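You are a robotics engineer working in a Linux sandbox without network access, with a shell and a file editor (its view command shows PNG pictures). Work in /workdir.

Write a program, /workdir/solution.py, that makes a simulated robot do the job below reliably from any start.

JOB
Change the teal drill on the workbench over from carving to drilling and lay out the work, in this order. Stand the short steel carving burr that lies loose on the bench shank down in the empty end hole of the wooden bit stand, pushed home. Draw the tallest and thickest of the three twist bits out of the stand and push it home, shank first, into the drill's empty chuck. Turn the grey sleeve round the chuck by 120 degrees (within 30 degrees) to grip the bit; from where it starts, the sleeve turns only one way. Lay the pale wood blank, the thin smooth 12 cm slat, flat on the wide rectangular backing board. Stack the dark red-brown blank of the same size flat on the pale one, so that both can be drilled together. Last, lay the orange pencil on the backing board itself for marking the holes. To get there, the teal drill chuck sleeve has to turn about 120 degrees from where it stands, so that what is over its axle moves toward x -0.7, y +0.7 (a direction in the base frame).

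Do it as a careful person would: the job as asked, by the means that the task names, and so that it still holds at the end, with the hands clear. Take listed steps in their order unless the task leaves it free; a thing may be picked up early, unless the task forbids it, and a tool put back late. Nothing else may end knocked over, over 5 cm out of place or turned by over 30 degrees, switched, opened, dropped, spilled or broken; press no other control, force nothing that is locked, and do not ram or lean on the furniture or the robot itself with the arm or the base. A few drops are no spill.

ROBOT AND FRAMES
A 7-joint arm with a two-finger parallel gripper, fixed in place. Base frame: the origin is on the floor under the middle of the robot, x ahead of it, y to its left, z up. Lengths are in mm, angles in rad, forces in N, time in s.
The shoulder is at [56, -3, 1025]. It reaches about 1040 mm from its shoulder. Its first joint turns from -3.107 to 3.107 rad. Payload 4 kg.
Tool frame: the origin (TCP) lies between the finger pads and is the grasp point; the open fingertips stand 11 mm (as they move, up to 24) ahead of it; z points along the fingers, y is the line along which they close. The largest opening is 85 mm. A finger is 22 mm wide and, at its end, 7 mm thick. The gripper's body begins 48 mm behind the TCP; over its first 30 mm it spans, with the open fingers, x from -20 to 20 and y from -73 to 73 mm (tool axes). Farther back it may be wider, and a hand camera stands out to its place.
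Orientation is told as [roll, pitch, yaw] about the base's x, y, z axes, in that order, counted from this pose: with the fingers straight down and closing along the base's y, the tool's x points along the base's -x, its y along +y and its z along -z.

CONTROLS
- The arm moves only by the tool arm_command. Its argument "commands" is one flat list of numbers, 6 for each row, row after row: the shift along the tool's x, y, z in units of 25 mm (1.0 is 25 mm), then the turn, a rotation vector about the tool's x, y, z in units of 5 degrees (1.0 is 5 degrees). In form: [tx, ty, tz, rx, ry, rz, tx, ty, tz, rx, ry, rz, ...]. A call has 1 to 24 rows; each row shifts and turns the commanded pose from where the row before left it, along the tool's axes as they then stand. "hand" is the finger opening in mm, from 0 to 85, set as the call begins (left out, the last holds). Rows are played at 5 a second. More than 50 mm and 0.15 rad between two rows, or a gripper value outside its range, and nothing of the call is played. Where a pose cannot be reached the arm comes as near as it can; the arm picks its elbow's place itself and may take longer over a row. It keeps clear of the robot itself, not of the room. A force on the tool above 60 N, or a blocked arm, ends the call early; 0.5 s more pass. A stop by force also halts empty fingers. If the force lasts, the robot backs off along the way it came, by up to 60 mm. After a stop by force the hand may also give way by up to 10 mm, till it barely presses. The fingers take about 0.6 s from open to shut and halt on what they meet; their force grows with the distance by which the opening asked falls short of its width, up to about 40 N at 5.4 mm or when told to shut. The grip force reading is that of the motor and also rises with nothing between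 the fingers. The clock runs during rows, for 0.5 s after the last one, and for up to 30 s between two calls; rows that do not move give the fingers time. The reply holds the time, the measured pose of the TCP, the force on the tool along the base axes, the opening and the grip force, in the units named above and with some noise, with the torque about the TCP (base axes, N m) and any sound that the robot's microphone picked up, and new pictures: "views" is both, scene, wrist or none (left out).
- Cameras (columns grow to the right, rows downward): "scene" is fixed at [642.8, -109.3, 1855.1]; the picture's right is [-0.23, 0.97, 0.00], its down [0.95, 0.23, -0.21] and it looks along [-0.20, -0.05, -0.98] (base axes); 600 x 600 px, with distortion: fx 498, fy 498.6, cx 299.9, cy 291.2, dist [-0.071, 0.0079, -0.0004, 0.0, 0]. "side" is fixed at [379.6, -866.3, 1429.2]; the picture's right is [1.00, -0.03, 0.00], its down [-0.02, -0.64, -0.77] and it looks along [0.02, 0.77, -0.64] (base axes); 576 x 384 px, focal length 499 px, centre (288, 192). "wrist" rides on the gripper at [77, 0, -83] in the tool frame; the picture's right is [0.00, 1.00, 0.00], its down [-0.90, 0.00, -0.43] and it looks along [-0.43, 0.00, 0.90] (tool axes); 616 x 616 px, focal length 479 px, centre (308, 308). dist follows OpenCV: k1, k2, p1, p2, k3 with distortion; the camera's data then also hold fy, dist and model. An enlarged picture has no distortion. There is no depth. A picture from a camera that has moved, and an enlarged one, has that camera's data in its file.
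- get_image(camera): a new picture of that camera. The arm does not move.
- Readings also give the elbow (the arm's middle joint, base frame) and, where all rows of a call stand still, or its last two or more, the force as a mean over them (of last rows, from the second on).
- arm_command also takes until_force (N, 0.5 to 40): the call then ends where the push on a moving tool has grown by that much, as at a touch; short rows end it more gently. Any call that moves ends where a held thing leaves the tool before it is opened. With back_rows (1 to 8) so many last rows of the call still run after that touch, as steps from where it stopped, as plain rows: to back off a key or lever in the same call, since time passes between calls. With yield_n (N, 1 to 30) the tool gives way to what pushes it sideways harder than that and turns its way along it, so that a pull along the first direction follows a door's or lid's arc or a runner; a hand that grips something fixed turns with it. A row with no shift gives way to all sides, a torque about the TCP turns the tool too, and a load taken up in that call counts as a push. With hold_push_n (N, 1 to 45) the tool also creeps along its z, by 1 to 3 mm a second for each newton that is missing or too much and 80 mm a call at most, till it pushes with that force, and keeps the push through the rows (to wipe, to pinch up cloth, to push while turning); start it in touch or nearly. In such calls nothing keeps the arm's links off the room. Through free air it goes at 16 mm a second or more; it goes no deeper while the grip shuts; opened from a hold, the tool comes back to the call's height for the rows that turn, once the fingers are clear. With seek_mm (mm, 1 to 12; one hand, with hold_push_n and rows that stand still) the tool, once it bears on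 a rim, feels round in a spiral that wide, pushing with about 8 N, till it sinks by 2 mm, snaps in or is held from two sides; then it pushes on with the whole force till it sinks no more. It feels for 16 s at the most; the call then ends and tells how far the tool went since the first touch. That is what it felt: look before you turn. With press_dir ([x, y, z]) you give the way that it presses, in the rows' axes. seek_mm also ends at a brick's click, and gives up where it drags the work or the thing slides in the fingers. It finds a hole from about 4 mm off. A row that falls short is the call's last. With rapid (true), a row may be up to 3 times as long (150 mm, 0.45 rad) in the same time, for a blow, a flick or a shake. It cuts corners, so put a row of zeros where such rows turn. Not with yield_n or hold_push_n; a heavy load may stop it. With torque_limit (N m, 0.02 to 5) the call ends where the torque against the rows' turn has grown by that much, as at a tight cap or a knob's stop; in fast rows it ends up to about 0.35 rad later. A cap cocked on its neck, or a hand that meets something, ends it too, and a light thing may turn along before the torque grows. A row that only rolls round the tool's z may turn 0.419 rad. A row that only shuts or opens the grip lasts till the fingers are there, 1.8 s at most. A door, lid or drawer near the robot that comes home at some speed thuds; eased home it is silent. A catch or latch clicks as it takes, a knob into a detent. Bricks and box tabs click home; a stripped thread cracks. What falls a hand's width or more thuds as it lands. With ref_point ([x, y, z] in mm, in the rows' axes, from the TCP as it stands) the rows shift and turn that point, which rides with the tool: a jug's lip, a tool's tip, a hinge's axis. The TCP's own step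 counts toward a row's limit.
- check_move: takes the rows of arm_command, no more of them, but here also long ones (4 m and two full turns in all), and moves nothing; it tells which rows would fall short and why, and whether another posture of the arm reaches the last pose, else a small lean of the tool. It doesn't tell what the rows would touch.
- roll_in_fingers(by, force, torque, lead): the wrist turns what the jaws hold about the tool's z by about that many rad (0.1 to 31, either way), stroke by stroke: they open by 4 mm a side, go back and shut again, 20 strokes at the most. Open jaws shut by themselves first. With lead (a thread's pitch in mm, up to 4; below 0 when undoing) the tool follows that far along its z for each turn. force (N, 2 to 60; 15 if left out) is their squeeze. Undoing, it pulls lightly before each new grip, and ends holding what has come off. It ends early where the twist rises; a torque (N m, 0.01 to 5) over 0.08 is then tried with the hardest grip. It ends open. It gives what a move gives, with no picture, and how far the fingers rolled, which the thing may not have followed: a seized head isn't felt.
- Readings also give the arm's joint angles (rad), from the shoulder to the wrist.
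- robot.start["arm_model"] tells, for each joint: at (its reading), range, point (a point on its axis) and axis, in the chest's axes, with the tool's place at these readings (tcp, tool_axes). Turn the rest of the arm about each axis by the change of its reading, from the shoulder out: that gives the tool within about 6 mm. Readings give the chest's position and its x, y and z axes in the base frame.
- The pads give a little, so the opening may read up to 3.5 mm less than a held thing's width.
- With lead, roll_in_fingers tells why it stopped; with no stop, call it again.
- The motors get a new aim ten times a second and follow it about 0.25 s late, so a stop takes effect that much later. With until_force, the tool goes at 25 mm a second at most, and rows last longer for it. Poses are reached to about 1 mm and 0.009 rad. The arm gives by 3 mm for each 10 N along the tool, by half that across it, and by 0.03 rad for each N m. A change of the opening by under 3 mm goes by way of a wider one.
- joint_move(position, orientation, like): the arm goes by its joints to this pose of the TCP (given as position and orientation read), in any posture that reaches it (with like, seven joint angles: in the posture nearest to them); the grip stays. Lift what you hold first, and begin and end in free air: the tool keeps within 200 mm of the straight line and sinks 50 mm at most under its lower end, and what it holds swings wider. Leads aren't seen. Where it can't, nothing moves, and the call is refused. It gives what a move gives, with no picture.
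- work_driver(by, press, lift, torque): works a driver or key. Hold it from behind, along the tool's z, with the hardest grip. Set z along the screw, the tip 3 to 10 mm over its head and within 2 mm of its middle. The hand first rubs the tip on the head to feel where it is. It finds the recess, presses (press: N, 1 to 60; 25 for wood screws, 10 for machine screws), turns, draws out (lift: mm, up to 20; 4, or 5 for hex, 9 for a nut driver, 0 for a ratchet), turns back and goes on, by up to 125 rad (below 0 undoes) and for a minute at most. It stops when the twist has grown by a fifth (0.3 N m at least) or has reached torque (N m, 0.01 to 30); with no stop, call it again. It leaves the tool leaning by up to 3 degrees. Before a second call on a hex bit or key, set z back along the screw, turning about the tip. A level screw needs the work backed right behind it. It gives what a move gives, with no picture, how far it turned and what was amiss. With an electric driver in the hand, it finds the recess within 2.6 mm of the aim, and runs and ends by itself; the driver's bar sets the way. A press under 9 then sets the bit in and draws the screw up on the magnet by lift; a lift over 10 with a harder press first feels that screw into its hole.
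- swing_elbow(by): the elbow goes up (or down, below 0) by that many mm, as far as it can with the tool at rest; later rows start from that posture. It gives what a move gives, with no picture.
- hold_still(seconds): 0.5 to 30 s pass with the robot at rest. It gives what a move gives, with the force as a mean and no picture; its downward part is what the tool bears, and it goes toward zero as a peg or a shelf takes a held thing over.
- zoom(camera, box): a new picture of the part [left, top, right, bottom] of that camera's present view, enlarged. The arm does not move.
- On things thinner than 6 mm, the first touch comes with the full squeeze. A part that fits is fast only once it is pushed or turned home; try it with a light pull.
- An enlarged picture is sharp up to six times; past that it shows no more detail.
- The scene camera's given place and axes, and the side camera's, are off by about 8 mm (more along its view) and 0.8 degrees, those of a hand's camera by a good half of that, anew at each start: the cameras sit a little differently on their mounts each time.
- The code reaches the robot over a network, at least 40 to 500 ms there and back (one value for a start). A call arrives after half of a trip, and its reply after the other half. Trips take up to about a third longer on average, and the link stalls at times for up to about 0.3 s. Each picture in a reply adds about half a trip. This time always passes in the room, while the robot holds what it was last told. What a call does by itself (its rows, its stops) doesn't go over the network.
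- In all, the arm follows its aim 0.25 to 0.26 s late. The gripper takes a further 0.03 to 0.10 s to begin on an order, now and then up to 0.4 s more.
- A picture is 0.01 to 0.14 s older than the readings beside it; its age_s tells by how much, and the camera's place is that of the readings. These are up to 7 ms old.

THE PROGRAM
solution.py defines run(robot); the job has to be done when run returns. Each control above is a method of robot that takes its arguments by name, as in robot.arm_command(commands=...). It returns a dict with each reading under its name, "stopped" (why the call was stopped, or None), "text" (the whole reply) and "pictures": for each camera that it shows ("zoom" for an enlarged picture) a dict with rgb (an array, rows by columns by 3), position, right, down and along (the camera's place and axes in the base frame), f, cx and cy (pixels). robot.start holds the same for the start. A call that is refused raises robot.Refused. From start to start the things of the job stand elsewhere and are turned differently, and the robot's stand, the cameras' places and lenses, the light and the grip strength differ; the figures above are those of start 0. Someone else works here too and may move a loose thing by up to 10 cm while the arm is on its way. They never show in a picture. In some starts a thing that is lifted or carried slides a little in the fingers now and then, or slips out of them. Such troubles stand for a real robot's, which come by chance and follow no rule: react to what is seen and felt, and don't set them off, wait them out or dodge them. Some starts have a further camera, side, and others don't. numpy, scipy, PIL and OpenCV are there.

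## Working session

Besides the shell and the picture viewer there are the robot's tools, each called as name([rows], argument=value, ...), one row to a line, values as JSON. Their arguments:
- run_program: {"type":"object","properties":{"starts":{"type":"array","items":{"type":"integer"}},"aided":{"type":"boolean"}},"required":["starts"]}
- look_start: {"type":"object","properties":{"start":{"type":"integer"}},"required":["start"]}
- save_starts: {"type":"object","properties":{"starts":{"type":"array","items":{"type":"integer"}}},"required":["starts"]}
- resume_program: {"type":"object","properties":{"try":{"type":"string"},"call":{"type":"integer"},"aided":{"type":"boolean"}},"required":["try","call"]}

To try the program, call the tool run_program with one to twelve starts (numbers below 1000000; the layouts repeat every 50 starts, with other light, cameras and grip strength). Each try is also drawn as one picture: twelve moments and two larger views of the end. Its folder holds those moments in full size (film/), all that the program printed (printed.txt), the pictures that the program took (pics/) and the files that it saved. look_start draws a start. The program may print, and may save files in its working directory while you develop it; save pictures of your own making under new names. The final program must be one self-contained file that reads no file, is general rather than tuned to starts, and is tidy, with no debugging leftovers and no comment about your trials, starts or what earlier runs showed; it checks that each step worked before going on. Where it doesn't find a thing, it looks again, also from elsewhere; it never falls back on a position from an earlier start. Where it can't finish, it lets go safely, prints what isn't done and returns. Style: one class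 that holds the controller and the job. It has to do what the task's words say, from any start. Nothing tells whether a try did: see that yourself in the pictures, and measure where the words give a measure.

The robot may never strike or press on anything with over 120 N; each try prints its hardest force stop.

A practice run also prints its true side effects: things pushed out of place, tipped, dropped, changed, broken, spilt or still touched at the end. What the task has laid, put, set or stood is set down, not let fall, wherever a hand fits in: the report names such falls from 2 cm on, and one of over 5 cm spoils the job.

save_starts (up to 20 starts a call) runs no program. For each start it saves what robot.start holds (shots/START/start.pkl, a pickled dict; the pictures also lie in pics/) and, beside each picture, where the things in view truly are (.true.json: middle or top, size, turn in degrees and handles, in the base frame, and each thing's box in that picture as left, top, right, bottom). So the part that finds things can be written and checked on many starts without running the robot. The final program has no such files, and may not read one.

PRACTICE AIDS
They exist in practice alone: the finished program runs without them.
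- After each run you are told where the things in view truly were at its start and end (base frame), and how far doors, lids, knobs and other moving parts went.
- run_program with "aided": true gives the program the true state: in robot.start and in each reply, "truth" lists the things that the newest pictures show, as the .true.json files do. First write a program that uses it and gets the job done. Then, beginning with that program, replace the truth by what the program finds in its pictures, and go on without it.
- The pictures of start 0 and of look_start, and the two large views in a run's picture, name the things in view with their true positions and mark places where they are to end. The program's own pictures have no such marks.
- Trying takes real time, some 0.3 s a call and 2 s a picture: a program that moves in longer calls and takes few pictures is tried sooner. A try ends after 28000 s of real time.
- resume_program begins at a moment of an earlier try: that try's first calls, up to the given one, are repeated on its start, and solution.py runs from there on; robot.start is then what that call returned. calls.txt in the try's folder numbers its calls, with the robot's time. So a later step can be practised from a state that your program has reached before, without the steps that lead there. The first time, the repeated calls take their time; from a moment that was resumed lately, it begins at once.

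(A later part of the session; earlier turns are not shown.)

```bash
cd /workdir; ls; ls dev src runs; cat src/00_head.py src/10_motion.py
```

```text
dev
pics
runs
shots
solution.py
src
start0
dev:
base.py
ctl.py
devbase.py
e1.py
e2.py
e3.py
e4.py
e5.py
e6.py
ik.py
kin.py
m.py
mont.py
truth.py

runs:
003_start2
004_start2
005_start2
006_start2
007_start2
008_start2
009_start0
009_start3
009_start36
009_start39
009_start4
009_start6

src:
00_head.py
10_motion.py
"""Change a drill over from carving to drilling and lay out the work.

Lengths are in mm, angles in rad and forces in N, in the robot's base frame
unless a name says otherwise. A pose is a pair (position, rotation matrix).
"""
import cv2
import numpy as np
from scipy import ndimage
from scipy.optimize import least_squares
from scipy.spatial.transform import Rotation

X, Y, Z = np.eye(3)
DEG = np.pi / 180


def unit(v):
    v = np.asarray(v, float)
    return v / np.linalg.norm(v, axis=-1, keepdims=True)


def turn(rotvec):
    return Rotation.from_rotvec(rotvec).as_matrix()


def rotvec(matrix):
    return Rotation.from_matrix(matrix).as_rotvec()


def heading(angle):
    return np.array([np.cos(angle), np.sin(angle), 0.0])


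def level(v):
    """The horizontal direction of v."""
    return unit(v * [1, 1, 0])


def frame(z, x):
    """The rotation with this z axis and an x axis as near to x as can be."""
    z = unit(z)
    x = unit(x - z * (x @ z))
    return np.column_stack([x, np.cross(z, x), z])


class DrillChangeover:
    """The arm's controller, what it sees, and the job."""

    # The hand, in the tool frame.
    FINGERS_DOWN = np.diag([-1.0, 1.0, -1.0])
    HAND_BALLS = np.array([[0, 35, 5, 22], [0, -35, 5, 22], [0, 52, -55, 25], [0, -52, -55, 25],
                           [77, 0, -90, 35], [0, 0, -100, 42], [55, 0, -175, 45], [0, 0, -175, 48],
                           [0, 0, -245, 48], [0, 0, -310, 58]], float)
    TIP = 24.0              # fingertips ahead of the TCP when nearly shut
    PAD = 11.0              # half the width of a finger
    HEADROOM = 170.0        # of the hand over the bench while it travels
    SWIVELS = np.arange(-70, 71, 10) * DEG

    # ------------------------------------------------------------------ readings

    @property
    def p(self):
        return np.array(self.now["position"], float)

    @property
    def R(self):
        return Rotation.from_euler("xyz", self.now["orientation"]).as_matrix() @ self.FINGERS_DOWN

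    @property
    def q(self):
        return np.array(self.now["joint angles"], float)

    @property
    def force(self):
        return np.array(self.now.get("mean force", self.now["contact_force"]), float)

    # ---------------------------------------------------------------- kinematics

    def load_arm_model(self, start):
        model = start["arm_model"]
        axes, origin = np.array(start["chest axes"]).T, np.array(start["chest position"])
        self.joint_zero, self.joint_range = np.array(model["at"]), np.array(model["range"])
        self.joint_points = np.array(model["point"]) @ axes.T + origin
        self.joint_axes = unit(np.array(model["axis"]) @ axes.T)
        self.model_tool = axes @ model["tcp"] + origin, axes @ np.array(model["tool_axes"]).T
        (tcp,), (self.upright,), (joints,) = self.forward(np.zeros((1, 7)))
        self.shoulder = np.r_[joints[0, :2], joints[1, 2]]
        self.links = np.diff([joints[1, 2], joints[3, 2], joints[5, 2], tcp[2]])

    def forward(self, qs):
        """Tool positions, tool rotations and joint places for rows of joint angles."""
        R, t, joints = np.tile(np.eye(3), (len(qs), 1, 1)), np.zeros((len(qs), 3)), []
        for point, axis, angle in zip(self.joint_points, self.joint_axes, (qs - self.joint_zero).T):
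            joints.append(R @ point + t)
            R = R @ turn(np.outer(angle, axis))
            t = joints[-1] - R @ point
        return R @ self.model_tool[0] + t, R @ self.model_tool[1], np.stack(joints, 1)

    def postures(self, p, R):
        """Joint angles for each swivel of the elbow; None if out of reach."""
        upper, fore, hand = self.links
        wrist = p - R[:, 2] * hand - self.shoulder
        span, way = np.linalg.norm(wrist), unit(wrist)
        bend = (span ** 2 - upper ** 2 - fore ** 2) / (2 * upper * fore)
        if abs(bend) > 0.97:
            return None
        along = (upper + fore * bend) * upper / span
        up = unit(Z - way * way[2])
        side = np.outer(np.cos(self.SWIVELS), up) + np.outer(np.sin(self.SWIVELS), np.cross(way, up))
        z = (along * way + np.sqrt(upper ** 2 - along ** 2) * side) / upper
        x = unit((wrist - z * upper) / fore - z * bend)
        arm = np.stack([x, np.cross(z, x), z], -1)
        elbow = np.arccos(bend)
        rest = (arm @ turn(Y * elbow)).transpose(0, 2, 1) @ R @ self.upright.T

        def zyz(m):
            return np.stack([np.arctan2(m[:, 1, 2], m[:, 0, 2]), np.arccos(np.clip(m[:, 2, 2], -1, 1)),
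                             np.arctan2(m[:, 2, 1], -m[:, 2, 0])], -1)

        return np.c_[zyz(arm) * [1, 1, -1], np.full(len(z), elbow), zyz(rest) * [-1, 1, -1]]

    def lowest(self, p, R):
        """Height of the lowest point of the hand and of what it carries."""
        balls = np.vstack([self.HAND_BALLS, self.load_balls])
        return p[..., 2] + (R[..., 2, :] @ balls[:, :3].T - balls[:, 3]).min(-1)

    def aloft(self, p, R):
        """The pose over this one in which the hand clears all that is on the bench."""
        p = p + Z * max(0.0, self.bench + self.HEADROOM - self.lowest(p, R))
        upper, fore, hand = self.links
        wrist = p - R[:, 2] * hand - self.shoulder
        flat = np.hypot(*wrist[:2])
        near, far = (np.sqrt(max((share * (upper + fore)) ** 2 - wrist[2] ** 2, 0)) for share in (0.48, 0.97))
        return p + level(wrist) * (np.clip(flat, near, far) - flat), R

    def rank(self, poses):
        """(cost, posture aloft) for ways to work through these poses, the easiest first."""
        options = [self.postures(*pose) for pose in [self.aloft(*poses[0]), *poses]]
        if any(option is None for option in options):
            return []
        qs = np.array(options)
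        margin = np.minimum(qs - self.joint_range[:, 0], self.joint_range[:, 1] - qs).min((0, 2))
        leap = np.abs(np.diff(qs, axis=0)).max((0, 2))
        cost = (20 * np.maximum(0, 0.35 - margin) + self.SWIVELS ** 2
                + 4 * np.maximum(0, 0.5 - np.abs(qs[..., 5]).min(0)) + 3 * np.maximum(0, leap - 1)
                + 0.25 * np.abs(qs[0] - self.q).max(1))
        return [(cost[i], qs[0, i]) for i in np.argsort(cost) if margin[i] > 0.06 and leap[i] < 2.5]

    def easiest(self, plans):
        """Of (penalty, poses, ...) plans the one that suits the arm best."""
        costs = [plan[0] + min([cost for cost, _ in self.rank(plan[1])[:1]], default=np.inf) for plan in plans]
        if not np.isfinite(min(costs, default=np.inf)):
            raise RuntimeError("the arm cannot reach it")
        return plans[int(np.argmin(costs))][1:]

    # -------------------------------------------------------------------- motion

    def command(self, rows, **options):
        for first in range(0, len(rows), 24):
            chunk = np.ravel(rows[first:first + 24]).tolist()
            self.now = self.robot.arm_command(commands=chunk, **options)
            if self.now["stopped"]:
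                break

    def move(self, p, R=None, step=35.0, rest=0, **options):
        """A straight move of the commanded pose. Tells whether it ran to its end."""
        p0, R0 = self.aim
        R = R0 if R is None else R
        shift, spin = p - p0, rotvec(R0.T @ R)
        count = max(1, int(np.ceil(max(np.linalg.norm(shift) / step, np.linalg.norm(spin) / 0.12))))
        rows = [np.r_[shift @ R0 @ turn(spin * i / count) / 25, spin / (5 * DEG)] / count for i in range(count)]
        self.command(rows + [np.zeros(6)] * rest, **options)
        if not self.now["stopped"]:
            self.aim = p, R
        elif "until_force" in options and np.linalg.norm(shift) > 0:
            self.aim = p0 + unit(shift) * ((self.p - p0) @ unit(shift)), R
        else:
            self.aim = self.p, self.R
        return not self.now["stopped"]

    def shift(self, by, **options):
        return self.move(self.aim[0] + by, **options)

    def settle(self, p, R=None, within=0.6):
        """Go to a pose and trim the command till the measured pose is there."""
        R = self.aim[1] if R is None else R
        self.move(p, R, step=20, rest=1)
        for _ in range(5):
            miss = p - self.p
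            if np.linalg.norm(miss) < within or np.linalg.norm(self.aim[0] - p) > 5:
                break
            self.move(self.aim[0] + 0.7 * miss, turn(0.5 * rotvec(R @ self.R.T)) @ self.aim[1], rest=1)

    def feel(self, by, force, step=0.8):
        """Creep on till something is touched. Tells whether it was."""
        return not self.shift(by, step=step, until_force=force)

    def grip(self, opening):
        """Set the fingers' opening and return the width that they reach."""
        self.shift(np.zeros(3), rest=3, hand=float(opening))
        return self.now["width"]

    def rise(self):
        p, R = self.aloft(*self.aim)
        if np.linalg.norm(p - self.aim[0]) > 5:
            self.move(p, R)

    def joint_path(self, goal):
        """Postures that lead to the goal with the hand high, or None."""
        start = self.q
        for lift in (0.0, 0.2, 0.4, 0.6, 0.8):
            share = np.linspace(0, 1, 41)[:, None]
            path = start + share * (goal - start)
            arch = lift * np.sin(np.pi * share[:, 0]) ** 0.7
            path[:, 1] -= arch * 0.6
            path[:, 3] = np.maximum(path[:, 3] - arch * 0.4, 0.2)
            p, R, _ = self.forward(path)
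            low = self.lowest(p, R)
            if low.min() > min(self.bench + self.HEADROOM, low[0], low[-1]) - 25:
                return path
        return None

    def follow(self, path, p, R):
        """Go along a joint path to the pose at its end, in legs that are nearly straight."""
        places, turns, _ = self.forward(path)
        first, last = 0, len(path) - 1
        while first < last:
            for end in range(last, first, -1):
                share = np.linspace(0, 1, end - first + 1)[:, None]
                direct = self.forward(path[first] + share * (path[end] - path[first]))[0]
                chord = places[first] + share * (places[end] - places[first])
                if (np.abs(direct - places[first:end + 1]).max() < 20
                        and np.linalg.norm(direct - chord, axis=1).max() < 130
                        and direct[:, 2].min() > chord[:, 2].min() - 25):
                    break
            pose = (p, R) if end == last else (places[end], turns[end])
            angles = Rotation.from_matrix(pose[1] @ self.FINGERS_DOWN).as_euler("xyz")
            self.now = self.robot.joint_move(position=pose[0].tolist(), orientation=angles.tolist(),
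                                             like=path[end].tolist())
            if self.now["stopped"]:
                self.aim = self.p, self.R
                return False
            self.aim, first = pose, end
        return True

    def travel(self, poses):
        """Cross the bench aloft to over the first pose, in a posture that suits them all."""
        self.rise()
        for _, goal in self.rank(poses)[:12]:
            path = self.joint_path(goal)
            try:
                if path is not None and self.follow(path, *self.aloft(*poses[0])):
                    return
            except self.robot.Refused:
                continue
        raise RuntimeError("the arm finds no way there")

    def approach(self, poses):
        self.travel(poses)
        self.move(*poses[0], step=25, rest=1)
```

```bash
cd /workdir; cat dev/devbase.py dev/e6.py dev/truth.py dev/m.py dev/base.py
```

```text
import pickle
np.set_printoptions(precision=2,suppress=True,linewidth=200)
KEYS=('time_s','position','orientation','contact_force','wrist_torque','width','gripper_force','joint angles','elbow','chest position','chest axes')
class Spy:
    def __init__(s,robot): s.robot=robot; s.start=robot.start; s.Refused=robot.Refused; s.log=[('start',{},robot.start)]
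    def __getattr__(s,name):
        def f(**k):
            try: r=getattr(s.robot,name)(**k)
            except s.Refused as e:
                print('REFUSED',name,e); raise
            s.log.append((name,k,r))
            if 'position' in r:
                extra=[l[:150] for l in r['text'].split('\n') if l.split(':')[0] not in KEYS and not l.startswith(('joints allow','stopped in row','mean '))]
                o={a:(np.round(b,2).tolist() if a=='press_dir' else b) for a,b in k.items() if a not in('commands','position','orientation','like')}
                print(f" #{len(s.log)-1} {r['time_s']} {name[:5]} {o or ''} {r['position']} F{r.get('mean force',r['contact_force'])} T{r['wrist_torque']} w{r['width']}/{r['gripper_force']}", (r['stopped'] or '')[:40], extra or '', r['joint angles'] if name=='joint_move' else '')
            return r
        return f
    def truth(s,*names):
        T={t['name']:t for t in s.log[-1][2].get('truth',[])}
        for n in names: print('    truth',n,{a:b for a,b in T.get(n,{}).items() if a in ('centre','tilt','yaw','now','foot_top_z')})
    def save(s):
        out=[]
        for n,k,r in s.log:
            r=dict(r); r['pictures']={c:{a:b for a,b in p.items() if a!='rgb'} for c,p in r.get('pictures',{}).items()}
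            out.append((n,k,r))
        pickle.dump(out,open('log.pkl','wb'))
CAM=np.array([76.6,0,-84.2]); TILT=25.5*DEG
def run(robot):
    robot=Spy(robot)
    s=DrillChangeover(); s.robot=robot; s.now=robot.start; s.load_arm_model(robot.start); s.aim=s.p,s.R; s.bench=800.; s.load_balls=np.zeros((0,4))
    try: job(s,robot)
    finally: robot.save()
def view(P,dist,az,lean=0):
    e=heading(az); R=frame(-Z*np.cos(TILT-lean)+e*np.sin(TILT-lean),e)
    along=R@[-np.sin(TILT),0,np.cos(TILT)]
    return P-along*dist-R@CAM,R
def job(s,robot):
    T={t['name']:t for t in robot.start['truth']}
    def P(n):
        for x in robot.log[::-1]:
            for t in x[2].get('truth',[]):
                if t['name']==n: T[n]=t; return np.array(t.get('centre',t.get('top')))
    def snap(tag,name=None,box=None):
        s.shift(Z*0,rest=1,views='wrist'); print('SNAP',tag)
        if name:
            robot.truth(name); c=P(name); print('INHAND',tag,name,s.R.T@(c-s.p),T[name].get('tilt'),T[name].get('yaw'))
        if box: robot.zoom(camera='wrist',box=box)
    u=-unit(T['teal drill chuck sleeve']['axis']); v=np.cross(Z,u)
    b=P('carving burr'); h=P('fourth stand hole'); c=P('teal drill chuck mouth')
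    def look(Q,dist,lean=0):
        poses,=s.easiest([(0,[view(Q,dist,az,lean)]) for az in np.arange(0,360,30)*DEG]); s.approach(poses)
    mid=h*[1,1,0]+Z*800+u*20
    az0=np.arctan2(*(mid-s.shoulder)[1::-1])
    views=[view(mid,290,az0+a*DEG,l*DEG) for a,l in ((-80,0),(-80,30),(0,25),(0,0),(80,0),(80,30))]
    s.approach(views)
    for x in views: s.move(*x,rest=1,views='wrist'); print('SNAP cal')
    look(c*[1,1,0]+Z*835,200); snap('chuck',box=[198,198,418,418])
    look(b,200); snap('burr',box=[198,198,418,418]); b=P('carving burr')
    d=-v*np.cos(np.radians(2))-u*np.sin(np.radians(2))
    plans=[]
    for a in (15,12,9,6):
        R=frame(d*np.sin(a*DEG)-Z*np.cos(a*DEG),-d); corner=b-26*d+17*d; corner[2]=800.3; p=corner-R@[11,0,24]
        plans.append(((15-a)*0.4,[(p+Z*40,R),(p,R)],a*DEG))
    poses,a=s.easiest(plans); print('tilt',a/DEG); p,R=poses[1]
    s.approach(poses); s.grip(20); snap('preburr'); b2=P('carving burr'); print('moved',b2-b)
    s.settle(p+Z*4,within=1)
    s.feel(-Z*7,2.5)
    s.grip(0)
    end=s.R.T@(b+26*d-s.p); BB=[228,300,388,460]
    snap('gripped','carving burr',BB)
    s.shift(Z*60,step=15); snap('lifted','carving burr',BB)
    plans=[]
    for az in range(90,181,10):
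        e=u*np.cos(az*DEG)+v*np.sin(az*DEG)
        R=frame(-e*np.cos(a)-Z*np.sin(a),Z); plans.append((0,[(h+Z*z-R@end,R) for z in (40,0)],az))
    poses,az=s.easiest(plans); print(az)
    s.approach(poses); p0,R=poses[1]
    snap('over','carving burr',BB)
    s.settle(p0+Z*29,within=0.8)
    s.feel(-Z*15,3)
    s.grip(16); snap('released','carving burr')
    s.shift(-level(R[:,2])*25+Z*10)
    a=50*DEG
    g=h+u*28+Z*(98-14)
    plans=[]
    for az in range(90,181,10):
        e=u*np.cos(az*DEG)+v*np.sin(az*DEG)
        R=frame(-e*np.cos(a)-Z*np.sin(a),-Z); p=g-R@[0,0,12]; plans.append((0,[(p-R[:,2]*50,R),(p,R),(p+Z*50,R)],az))
    poses,az=s.easiest(plans); print(az)
    s.approach(poses); p,R=poses[1]
    s.grip(20); snap('prebit')
    s.settle(p,within=1)
    s.grip(0); BB=[133,130,483,480]
    snap('gripped','thick drill bit',BB)
    end=s.R.T@(h+u*28-s.p)
    s.shift(Z*45,step=6); snap('lifted','thick drill bit',BB)
    s.load_balls=np.array([[*end,5]])
    plans=[]
    for roll in (0,-10,-20,-30):
        R=turn(u*roll*DEG)@frame(-u*np.sin(a)-Z*np.cos(a),-u); p0=c-R@end
        plans.append((-roll*0.02,[(p0+u*50+Z*40,R),(p0+u*50,R),(p0,R)]))
    poses,=s.easiest(plans); p0,R=poses[2]
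    s.approach(poses); snap('above','thick drill bit',BB)
    s.move(*poses[1]); snap('front','thick drill bit',BB); robot.zoom(camera='wrist',box=[258,130,368,240])
    s.settle(p0+u*40,within=0.8)
    s.feel(-u*45,3,step=1.2); snap('in','thick drill bit')
    s.grip(20); s.shift(-s.R[:,2]*30); s.load_balls=np.zeros((0,4)); snap('released','thick drill bit'); s.grip(56)
    g=P('teal drill chuck sleeve')+u*3
    plans=[]
    for pitch in (30,45,55):
        R0=frame(-u*np.sin(pitch*DEG)-Z*np.cos(pitch*DEG),-u)
        ps=[(g-12*(Q:=turn(u*r*DEG)@R0)[:,2],Q) for r in (0,-30)]
        plans.append((pitch*0.03,[(ps[0][0]+Z*50,R0)]+ps))
    poses,=s.easiest(plans); s.approach(poses); snap('presleeve')
    for k in range(4):
        s.move(*poses[1],step=10,rest=1); s.grip(0)
        if k==0: snap('sleeve0')
        s.move(*poses[2],step=1.5,rest=1)
        if k==0: snap('sleeve1')
        s.grip(54)
    s.move(*poses[1]); s.move(*poses[0]); snap('sleeve done','thick drill bit'); robot.truth('teal drill chuck sleeve','teal drill')
    s.grip(85); s.rise()
    B=P('backing board'); B[2]=822
    look(B,330); snap('board')
    for name,z0,z1,goal in (('pale wood blank',809,831,B-u*60),('dark wood blank',809,849,B-u*60),('orange pencil',803,825,B+u*90)):
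        robot.get_image(camera='scene')
        Q=P(name); e=heading(T[name]['yaw']*DEG)
        plans=[]
        for sg in (1,-1):
            for a in (0,15,30,-15,-30):
                R=turn(np.cross(Z,e)*a*DEG)@frame(-Z,e*sg); p=Q*[1,1,0]+Z*(801+np.abs(np.sin(a*DEG))*11)-R[:,2]*(24 if 'pencil' in name else 22)
                plans.append((abs(a)*0.3,[(p+Z*90,R),(p,R)]))
        poses,=s.easiest(plans); s.approach(poses); snap('pre '+name); print('moved',P(name)-Q)
        s.grip(25 if 'pencil' in name else 70)
        s.move(poses[1][0]+Z*12); s.feel(-Z*12,4,step=2); s.grip(0); snap('gripped',name)
        off=s.R.T@(Q-s.p); Rg=s.R
        s.shift(Z*60,step=15); snap('lifted',name); s.load_balls=np.array([[0,0,20,30.]])
        plans=[]
        for sg in (1,-1):
            ang=np.arctan2(*(u*sg)[1::-1])-np.arctan2(e[1],e[0]); R=turn(Z*ang)@Rg; p=goal*[1,1,0]+Z*z1-R@off
            plans.append((0,[(p+Z*25,R),(p,R)]))
        poses,=s.easiest(plans); s.approach(poses); snap('over',name)
        s.move(poses[1][0]+Z*5); s.feel(-Z*10,3); s.grip(25 if 'pencil' in name else 65); s.shift(Z*70); snap('laid',name); s.load_balls=np.zeros((0,4))
    s.rise()
import json,pickle,numpy as np
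def truth(s):
    T={}
    for c in ['scene','wrist','side']:
        try:
            for t in json.load(open(f'/workdir/shots/{s}/pics/000_{c}.true.json'))['things']:
                if t['name'] not in T or 'centre' in t: T[t['name']]=t
        except Exception as e: pass
    return T
def start(s): return pickle.load(open(f'/workdir/shots/{s}/start.pkl','rb'))
def pos(t): return np.array(t.get('centre',t.get('top')))
import sys,cv2,glob,os,numpy as np
sys.path.insert(0,'/workdir/dev')
from mont import mont
out=sys.argv[1]; n=int(sys.argv[2]); ims=[]
for f in sys.argv[3:]:
    im=cv2.imread(f); cv2.putText(im,os.path.basename(f)[:-4],(5,20),0,0.6,(0,255,0),2); ims.append(im)
cv2.imwrite(out,mont(ims,n))
import numpy as np, cv2, pickle, time
from scipy.spatial.transform import Rotation as Rot
DOWN=np.diag([-1.,1.,-1.]); Z=np.array([0,0,1.])
def unit(v):
    v=np.asarray(v,float); return v/np.linalg.norm(v)
def rotv(v): return Rot.from_rotvec(v).as_matrix()
def frame(z,x):
    z=unit(z); x=unit(x-z*(x@z)); return np.column_stack([x,np.cross(z,x),z])
class Base:
    def __init__(s,robot):
        s.robot=robot; s.r=robot.start; s.log=[]
        s.model=robot.start.get('arm_model')
    def take(s,r,tag=''):
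        s.r=r; s.log.append((tag,{k:v for k,v in r.items()})); return r
    def save(s): pickle.dump(s.log,open('log.pkl','wb'))
    @property
    def p(s): return np.array(s.r['position'],float)
    @property
    def R(s): return Rot.from_euler('xyz',s.r['orientation']).as_matrix()@DOWN
    def rows(s,p,R,step=40,turn=0.12,p0=None,R0=None):
        p0=s.p if p0 is None else p0; R0=s.R if R0 is None else R0
        w=Rot.from_matrix(R0.T@R).as_rotvec(); d=p-p0
        n=max(1,int(np.ceil(max(np.linalg.norm(d)/step,np.linalg.norm(w)/turn))))
        return [np.r_[(R0@rotv(w*i/n)).T@d/n/25,np.degrees(w/n)/5] for i in range(n)]
    def play(s,rows,tag='',**k):
        for i in range(0,len(rows),24):
            kk=dict(k)
            if i+24<len(rows): kk.pop('views',None)
            s.take(s.robot.arm_command(commands=[float(x) for x in np.ravel(rows[i:i+24])],**kk),tag)
            if s.r['stopped']: print('STOP',s.r['stopped']); break
        return s.r
    def go(s,p,R,step=40,turn=0.12,tag='',**k):
        p=np.array(p,float)
        s.play(s.rows(p,R,step,turn),tag,**k)
        print(tag,'err',np.round(s.p-p,2),np.round(Rot.from_matrix(s.R@R.T).as_rotvec(),4),'q',s.r['joint angles'],'F',s.r['contact_force'],'w',s.r['width'],'t',s.r['time_s'])
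        return s.r
    def jump(s,p,R,like=None,tag=''):
        k={} if like is None else {'like':[float(x) for x in like]}
        s.take(s.robot.joint_move(position=[float(x) for x in p],orientation=[float(x) for x in Rot.from_matrix(R@DOWN).as_euler('xyz')],**k),tag)
        print(tag,'jump err',np.round(s.p-p,2),np.round(Rot.from_matrix(s.R@R.T).as_rotvec(),4),'q',s.r['joint angles'],s.r['stopped'],'t',s.r['time_s'])
    def pic(s,cam='wrist',tag=''):
        r=s.robot.get_image(camera=cam); s.log.append((tag,dict(r))); return r['pictures'][cam]
    def zoom(s,cam,box,tag=''):
        r=s.robot.zoom(camera=cam,box=[int(b) for b in box]); s.log.append((tag,dict(r))); return r['pictures']['zoom']
    def zoom_at(s,pic,cam,P,half,tag=''):
        u=project(pic,P); h,w=pic['rgb'].shape[:2]
        x=np.clip(u[0],half,w-half); y=np.clip(u[1],half,h-half)
        return s.zoom(cam,[x-half,y-half,x+half,y+half],tag)
def project(pic,P):
    d=np.asarray(P,float)-pic['position']; z=d@pic['along']; x=d@pic['right']/z; y=d@pic['down']/z
    if 'dist' in pic:
        k=pic['dist']; r2=x*x+y*y; g=1+k[0]*r2+k[1]*r2*r2+k[4]*r2**3
        x,y=x*g+2*k[2]*x*y+k[3]*(r2+2*x*x),y*g+k[2]*(r2+2*y*y)+2*k[3]*x*y
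    return np.stack([pic['f']*x+pic['cx'],pic.get('fy',pic['f'])*y+pic['cy']],-1)
```

```bash
cd /workdir; for s in 0 3 4 6 36 39; do echo "== $s"; grep -E "INHAND|moved|tilt [0-9]" runs/009_start$s/printed.txt | cut -c1-150; done
```

```text
== 0
tilt 14.999999999999998
moved [0. 0. 0.]
INHAND gripped carving burr [ 1.71 -0.37 23.55] 90 44.0
INHAND lifted carving burr [ 1.51  0.07 24.01] 90 44.0
INHAND over carving burr [ 1.67  0.24 24.28] 1 33.0
INHAND released carving burr [-11.42   0.48  27.97] 0 33.0
INHAND gripped thick drill bit [22.64  0.58 38.07] 0 -135.0
INHAND lifted thick drill bit [22.44  0.54 37.84] 0 -135.0
INHAND above thick drill bit [22.41  0.41 38.24] 90 38.0
INHAND front thick drill bit [22.32 -0.44 38.23] 90 41.0
INHAND in thick drill bit [22.91  0.91 38.37] 90 35.0
INHAND released thick drill bit [19.29  0.47 70.47] 95 64.0
INHAND sleeve done thick drill bit [-78.5   -1.74   7.23] 95 62.0
moved [0. 0. 0.]
INHAND gripped pale wood blank [ 0.1   0.13 13.7 ] 0 92.0
INHAND lifted pale wood blank [-0.49 -0.29 14.  ] 0 92.0
INHAND over pale wood blank [-0.49 -0.21 20.3 ] 0 45.0
INHAND laid pale wood blank [-1.24 -0.25 89.1 ] 0 45.0
moved [0. 0. 0.]
INHAND gripped dark wood blank [ 0.31 -0.14 15.3 ] 0 105.0
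INHAND lifted dark wood blank [ 0.79  4.04 73.41] 0 106.0
INHAND over dark wood blank [-242.26  165.78   79.96] 0 106.0
INHAND laid dark wood blank [-241.68  164.77  124.05] 0 106.0
moved [0. 0. 0.]
INHAND gripped orange pencil [-0.32 -0.01 22.3 ] 0 -16.0
INHAND lifted orange pencil [-0.96  0.27 22.2 ] 0 -16.0
== 3
tilt 14.999999999999998
moved [0. 0. 0.]
INHAND gripped carving burr [ 1.37  0.5  23.53] 90 177.0
INHAND lifted carving burr [ 1.03  0.11 23.32] 90 180.0
INHAND over carving burr [ 1.36 -0.43 23.46] 0 3.0
INHAND released carving burr [-12.08  -0.5   26.98] 0 1.0
INHAND gripped thick drill bit [22.28  0.04 38.64] 0 180.0
INHAND lifted thick drill bit [22.1   0.14 38.27] 0 180.0
INHAND above thick drill bit [22.33  0.16 38.69] 90 89.0
INHAND front thick drill bit [22.48 -0.18 37.91] 90 89.0
INHAND in thick drill bit [22.53  0.24 38.12] 90 89.0
INHAND released thick drill bit [19.52  0.44 70.69] 95 81.0
INHAND sleeve done thick drill bit [-78.68  -1.1   27.69] 95 80.0
moved [0. 0. 0.]
INHAND gripped pale wood blank [ 0.19 -0.06 14.2 ] 0 49.0
INHAND lifted pale wood blank [ 0.42 -0.25 14.2 ] 0 49.0
== 4
== 6
tilt 14.999999999999998
moved [0. 0. 0.]
INHAND gripped carving burr [ 1.96  0.28 23.49] 89 1.0
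INHAND lifted carving burr [ 1.47 -0.51 23.31] 89 1.0
INHAND over carving burr [ 1.88  0.32 22.48] 1 -13.0
INHAND released carving burr [-10.6   -0.13  27.27] 0 -13.0
INHAND gripped thick drill bit [22.2   0.2  39.05] 0 -180.0
INHAND lifted thick drill bit [22.28  0.   38.98] 0 -180.0
INHAND above thick drill bit [22.16 -0.32 39.13] 90 92.0
INHAND front thick drill bit [22.47  0.48 38.48] 90 92.0
INHAND in thick drill bit [22.52  0.25 38.59] 89 95.0
INHAND released thick drill bit [17.72  0.35 70.99] 95 12.0
INHAND sleeve done thick drill bit [-78.21  -1.     7.24] 95 15.0
moved [0. 0. 0.]
INHAND gripped pale wood blank [ 0.51  0.49 14.5 ] 0 -73.0
INHAND lifted pale wood blank [ 0.68 -0.71 14.9 ] 0 -73.0
INHAND over pale wood blank [ 0.83  0.2  14.3 ] 0 -180.0
INHAND laid pale wood blank [-0.5  1.  83.5] 0 -180.0
moved [0. 0. 0.]
INHAND gripped dark wood blank [  9.58 -23.29  33.06] 0 102.0
INHAND lifted dark wood blank [ 10.37 -22.71  42.47] 0 102.0
INHAND over dark wood blank [-50.08 252.76  94.48] 0 102.0
INHAND laid dark wood blank [-49.94 252.06 136.  ] 0 102.0
moved [0. 0. 0.]
INHAND gripped orange pencil [-1.38 -0.25 26.09] 0 -63.0
INHAND lifted orange pencil [-2.07  0.19 26.38] 0 -63.0
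INHAND over orange pencil [-1.64 -0.16 26.51] 0 0.0
INHAND laid orange pencil [-35.47   0.28  85.73] 0 0.0
== 36
tilt 12.0
moved [0. 0. 0.]
INHAND gripped carving burr [ 2.63  0.42 22.85] 90 -92.0
INHAND lifted carving burr [ 2.72 -0.38 22.94] 90 -92.0
INHAND over carving burr [ 2.4 -0.  22.7] 0 97.0
INHAND released carving burr [-10.76   0.5   25.72] 0 93.0
INHAND gripped thick drill bit [22.14 -0.43 38.65] 0 -90.0
INHAND lifted thick drill bit [22.38 -0.41 38.32] 0 -90.0
INHAND above thick drill bit [21.7  -0.02 39.08] 90 179.0
INHAND front thick drill bit [21.72  0.43 39.19] 90 179.0
INHAND in thick drill bit [21.74 -0.16 38.81] 90 179.0
INHAND released thick drill bit [19.76 -0.45 70.78] 95 172.0
INHAND sleeve done thick drill bit [-77.09  -1.35  28.15] 95 170.0
moved [0. 0. 0.]
INHAND gripped pale wood blank [-1.71  0.14 14.2 ] 0 9.0
INHAND lifted pale wood blank [-1.76 -0.15 14.6 ] 0 9.0
== 39
tilt 9.0
moved [0. 0. 0.]
INHAND gripped carving burr [ 1.85 -0.29 22.59] 90 -92.0
INHAND lifted carving burr [ 2.22 -0.3  22.43] 90 -92.0
REFUSED joint_move it found no way there; nothing moved
INHAND over carving burr [ 1.41  0.1  22.35] 0 96.0
INHAND released carving burr [-12.38  -0.43  24.84] 0 91.0
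INHAND gripped thick drill bit [21.8  -0.43 38.35] 0 -90.0
INHAND lifted thick drill bit [21.76  0.37 38.77] 0 -90.0
INHAND above thick drill bit [21.39  0.59 38.6 ] 90 -136.0
INHAND front thick drill bit [22.41 -0.31 38.26] 90 -137.0
INHAND in thick drill bit [21.55  0.29 38.31] 90 -137.0
INHAND released thick drill bit [18.13  1.26 70.8 ] 95 32.0
INHAND sleeve done thick drill bit [-76.2   -1.33  -5.62] 95 18.0
moved [0. 0. 0.]
INHAND gripped pale wood blank [ 0.09  0.11 14.  ] 0 -38.0
INHAND lifted pale wood blank [ 0.17  0.02 14.1 ] 0 -38.0
INHAND over pale wood blank [-0.3  0.4 14. ] 0 -90.0
INHAND laid pale wood blank [ 0.37 -0.   83.  ] 0 -90.0
moved [0. 0. 0.]
INHAND gripped dark wood blank [ 0.22 -0.1  14.3 ] 0 141.0
INHAND lifted dark wood blank [ 0.34  0.11 13.9 ] 0 141.0
INHAND over dark wood blank [ 0.67 -0.3  13.9 ] 0 90.0
INHAND laid dark wood blank [-0.08 -2.02 84.69] 0 90.0
moved [0. 0. 0.]
INHAND gripped orange pencil [-0.18 -0.03 21.  ] 0 -121.0
INHAND lifted orange pencil [-0.71  0.05 21.  ] 0 -121.0
INHAND over orange pencil [-0.55  0.5  21.2 ] 0 -90.0
INHAND laid orange pencil [ 0.43 -1.61 92.1 ] 0 -90.0
```

```bash
cd /workdir; ls runs/009_start0 runs/009_start0/pics | head -150 | tr '\n' ' '; echo; grep -n -A22 "SNAP pre dark" runs/009_start0/printed.txt | cut -c1-220; echo; grep -n -A22 "SNAP pre dark" runs/009_start6/printed.txt | cut -c1-220
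```

```text
runs/009_start0: calls.txt film film.png log.pkl pics printed.txt solution.py  runs/009_start0/pics: 000_scene.json 000_scene.png 000_side.json 000_side.png 000_wrist.json 000_wrist.png 007_wrist.json 007_wrist.png 008_wrist.json 008_wrist.png 010_wrist.json 010_wrist.png 011_wrist.json 011_wrist.png 013_wrist.json 013_wrist.png 014_wrist.json 014_wrist.png 019_wrist.json 019_wrist.png 021_zoom.json 021_zoom.png 026_wrist.json 026_wrist.png 027_zoom.json 027_zoom.png 035_wrist.json 035_wrist.png 040_wrist.json 040_wrist.png 041_zoom.json 041_zoom.png 044_wrist.json 044_wrist.png 045_zoom.json 045_zoom.png 051_wrist.json 051_wrist.png 053_zoom.json 053_zoom.png 058_wrist.json 058_wrist.png 068_wrist.json 068_wrist.png 074_wrist.json 074_wrist.png 075_zoom.json 075_zoom.png 078_wrist.json 078_wrist.png 079_zoom.json 079_zoom.png 086_wrist.json 086_wrist.png 087_zoom.json 087_zoom.png 089_wrist.json 089_wrist.png 091_zoom.json 091_zoom.png 092_zoom.json 092_zoom.png 098_wrist.json 098_wrist.png 101_wrist.json 101_wrist.png 108_wrist.json 108_wrist.png 111_wrist.json 111_wrist.png 113_wrist.json 113_wrist.png 132_wrist.json 132_wrist.png 138_wrist.json 138_wrist.png 139_scene.json 139_scene.png 142_wrist.json 142_wrist.png 148_wrist.json 148_wrist.png 150_wrist.json 150_wrist.png 155_wrist.json 155_wrist.png 160_wrist.json 160_wrist.png 161_scene.json 161_scene.png 165_wrist.json 165_wrist.png 171_wrist.json 171_wrist.png 173_wrist.json 173_wrist.png 177_wrist.json 177_wrist.png 183_wrist.json 183_wrist.png 184_scene.json 184_scene.png 188_wrist.json 188_wrist.png 194_wrist.json 194_wrist.png 196_wrist.json 196_wrist.png 
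191:SNAP pre dark wood blank
192-moved [0. 0. 0.]
193- #136 256.4 arm_c {'hand': 70.0} [728.4, 100.6, 912.3] F[-0.17, -0.04, -0.18] T[-0.01, -0.02, -0.01] w70.1/0.1   
194- #137 257.8 arm_c  [729.1, 101.4, 835.5] F[0.1, 0.2, 0.4] T[-0.02, 0.01, 0.01] w70.1/0.1   
195- #138 259.9 arm_c {'until_force': 4} [727.7, 101.3, 824.2] F[0.5, 0.7, 0.1] T[0.01, 0.02, -0.01] w70.1/0.0   
196- #139 261.8 arm_c {'hand': 0.0} [727.8, 101.3, 824.3] F[-0.12, 0.13, 1.21] T[0.07, 0.0, -0.05] w45.1/40.0   
197- #140 263.1 arm_c {'views': 'wrist'} [727.8, 101.3, 824.3] F[-0.05, 0.07, 2.25] T[-0.06, 0.04, 0.0] w45.1/39.0   
198-SNAP gripped
199-    truth dark wood blank {'centre': [728.0, 101.0, 809.0], 'yaw': 105.0, 'tilt': 0, 'foot_top_z': [800.0, 818.0]}
200-INHAND gripped dark wood blank [ 0.31 -0.14 15.3 ] 0 105.0
201- #141 264.9 arm_c  [728.2, 101.1, 883.8] F[0.2, 0.1, -0.3] T[-0.01, 0.02, 0.02] w44.2/0.1   
202- #142 266.0 arm_c {'views': 'wrist'} [727.8, 101.0, 882.4] F[-0.1, 0.11, -0.06] T[-0.01, 0.02, -0.02] w0.0/31.4 stopped in row 2: the held thing left th  
203-SNAP lifted
204-    truth dark wood blank {'centre': [724.0, 99.0, 809.0], 'yaw': 106.0, 'tilt': 0, 'foot_top_z': [800.0, 818.0]}
205-INHAND lifted dark wood blank [ 0.79  4.04 73.41] 0 106.0
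206- #143 268.0 arm_c  [697.6, 96.6, 1018.9] F[0.1, 1.0, -0.4] T[0.01, 0.01, -0.02] w0.0/32.1   
207- #144 270.7 joint  [671.8, -190.4, 1020.4] F[0.4, 0.1, 0.5] T[0.0, -0.02, 0.02] w0.0/32.1   [-0.298, 0.897, 0.017, 0.539, -0.012, 1.705, -2.047]
208- #145 272.9 arm_c  [671.3, -189.6, 890.2] F[0.0, -0.1, -0.1] T[0.01, 0.01, 0.02] w0.0/31.8   
209- #146 274.0 arm_c {'views': 'wrist'} [671.3, -189.6, 889.6] F[0.16, -0.03, 0.23] T[-0.01, -0.04, -0.01] w0.0/32.1   
210-SNAP over
211-    truth dark wood blank {'centre': [724.0, 99.0, 809.0], 'yaw': 106.0, 'tilt': 0, 'foot_top_z': [800.0, 818.0]}
212-INHAND over dark wood blank [-242.26  165.78   79.96] 0 106.0
213- #147 275.4 arm_c  [669.8, -189.3, 869.4] F[-0.3, 0.1, -0.5] T[-0.01, -0.05, 0.0] w0.0/30.9   

191:SNAP pre dark wood blank
192-moved [0. 0. 0.]
193- #136 266.9 arm_c {'hand': 70.0} [464.0, -303.3, 914.5] F[0.02, -0.09, -0.16] T[0.0, -0.01, -0.02] w70.0/0.1   
194- #137 268.4 arm_c  [466.0, -302.8, 835.3] F[-0.3, -0.2, 0.7] T[-0.03, 0.01, -0.01] w70.0/0.0   
195- #138 270.1 arm_c {'until_force': 4} [464.9, -302.2, 834.1] F[-0.7, -0.6, 1.5] T[0.02, -0.02, 0.03] w70.0/0.0 stopped in row 4: the force on the tool   
196- #139 272.2 arm_c {'hand': 0.0} [467.4, -304.2, 841.8] F[0.08, 0.5, 10.96] T[0.1, -0.01, 0.04] w0.0/25.0   
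197- #140 273.5 arm_c {'views': 'wrist'} [467.4, -304.2, 841.8] F[-1.11, 0.74, 12.99] T[0.09, -0.03, -0.01] w0.0/24.6   
198-SNAP gripped
199-    truth dark wood blank {'centre': [492.0, -311.0, 809.0], 'yaw': 102.0, 'tilt': 0, 'foot_top_z': [800.0, 818.0]}
200-INHAND gripped dark wood blank [  9.58 -23.29  33.06] 0 102.0
201- #141 275.1 arm_c  [465.1, -303.2, 853.3] F[-0.1, 0.0, 2.1] T[0.04, 0.03, -0.03] w0.0/28.2 stopped in row 3: the held thing left th  
202- #142 276.4 arm_c {'views': 'wrist'} [464.1, -302.4, 851.4] F[0.18, 0.14, -0.25] T[0.02, 0.02, 0.01] w0.0/27.6   
203-SNAP lifted
204-    truth dark wood blank {'centre': [488.0, -310.0, 809.0], 'yaw': 102.0, 'tilt': 0, 'foot_top_z': [800.0, 818.0]}
205-INHAND lifted dark wood blank [ 10.37 -22.71  42.47] 0 102.0
206- #143 278.6 arm_c  [464.4, -303.9, 1019.1] F[0.1, 0.2, -0.3] T[0.02, -0.01, -0.01] w0.0/27.7   
207- #144 283.3 joint  [420.9, -535.6, 1019.8] F[0.6, -0.6, 0.3] T[0.02, 0.02, -0.01] w0.0/28.2   [-0.976, 0.92, -0.005, 0.492, 0.016, 1.728, -2.166]
208- #145 285.4 arm_c  [438.5, -562.0, 905.6] F[-0.3, 0.2, 0.2] T[0.0, -0.03, -0.03] w0.0/28.3   
209- #146 286.8 arm_c {'views': 'wrist'} [438.6, -561.9, 906.1] F[-0.03, 0.03, 0.08] T[-0.01, 0.0, 0.02] w0.0/27.9   
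210-SNAP over
211-    truth dark wood blank {'centre': [488.0, -310.0, 809.0], 'yaw': 102.0, 'tilt': 0, 'foot_top_z': [800.0, 818.0]}
212-INHAND over dark wood blank [-50.08 252.76  94.48] 0 102.0
213- #147 288.2 arm_c  [438.9, -562.6, 886.8] F[0.4, -0.3, 0.5] T[0.02, -0.03, 0.03] w0.0/27.8   
```

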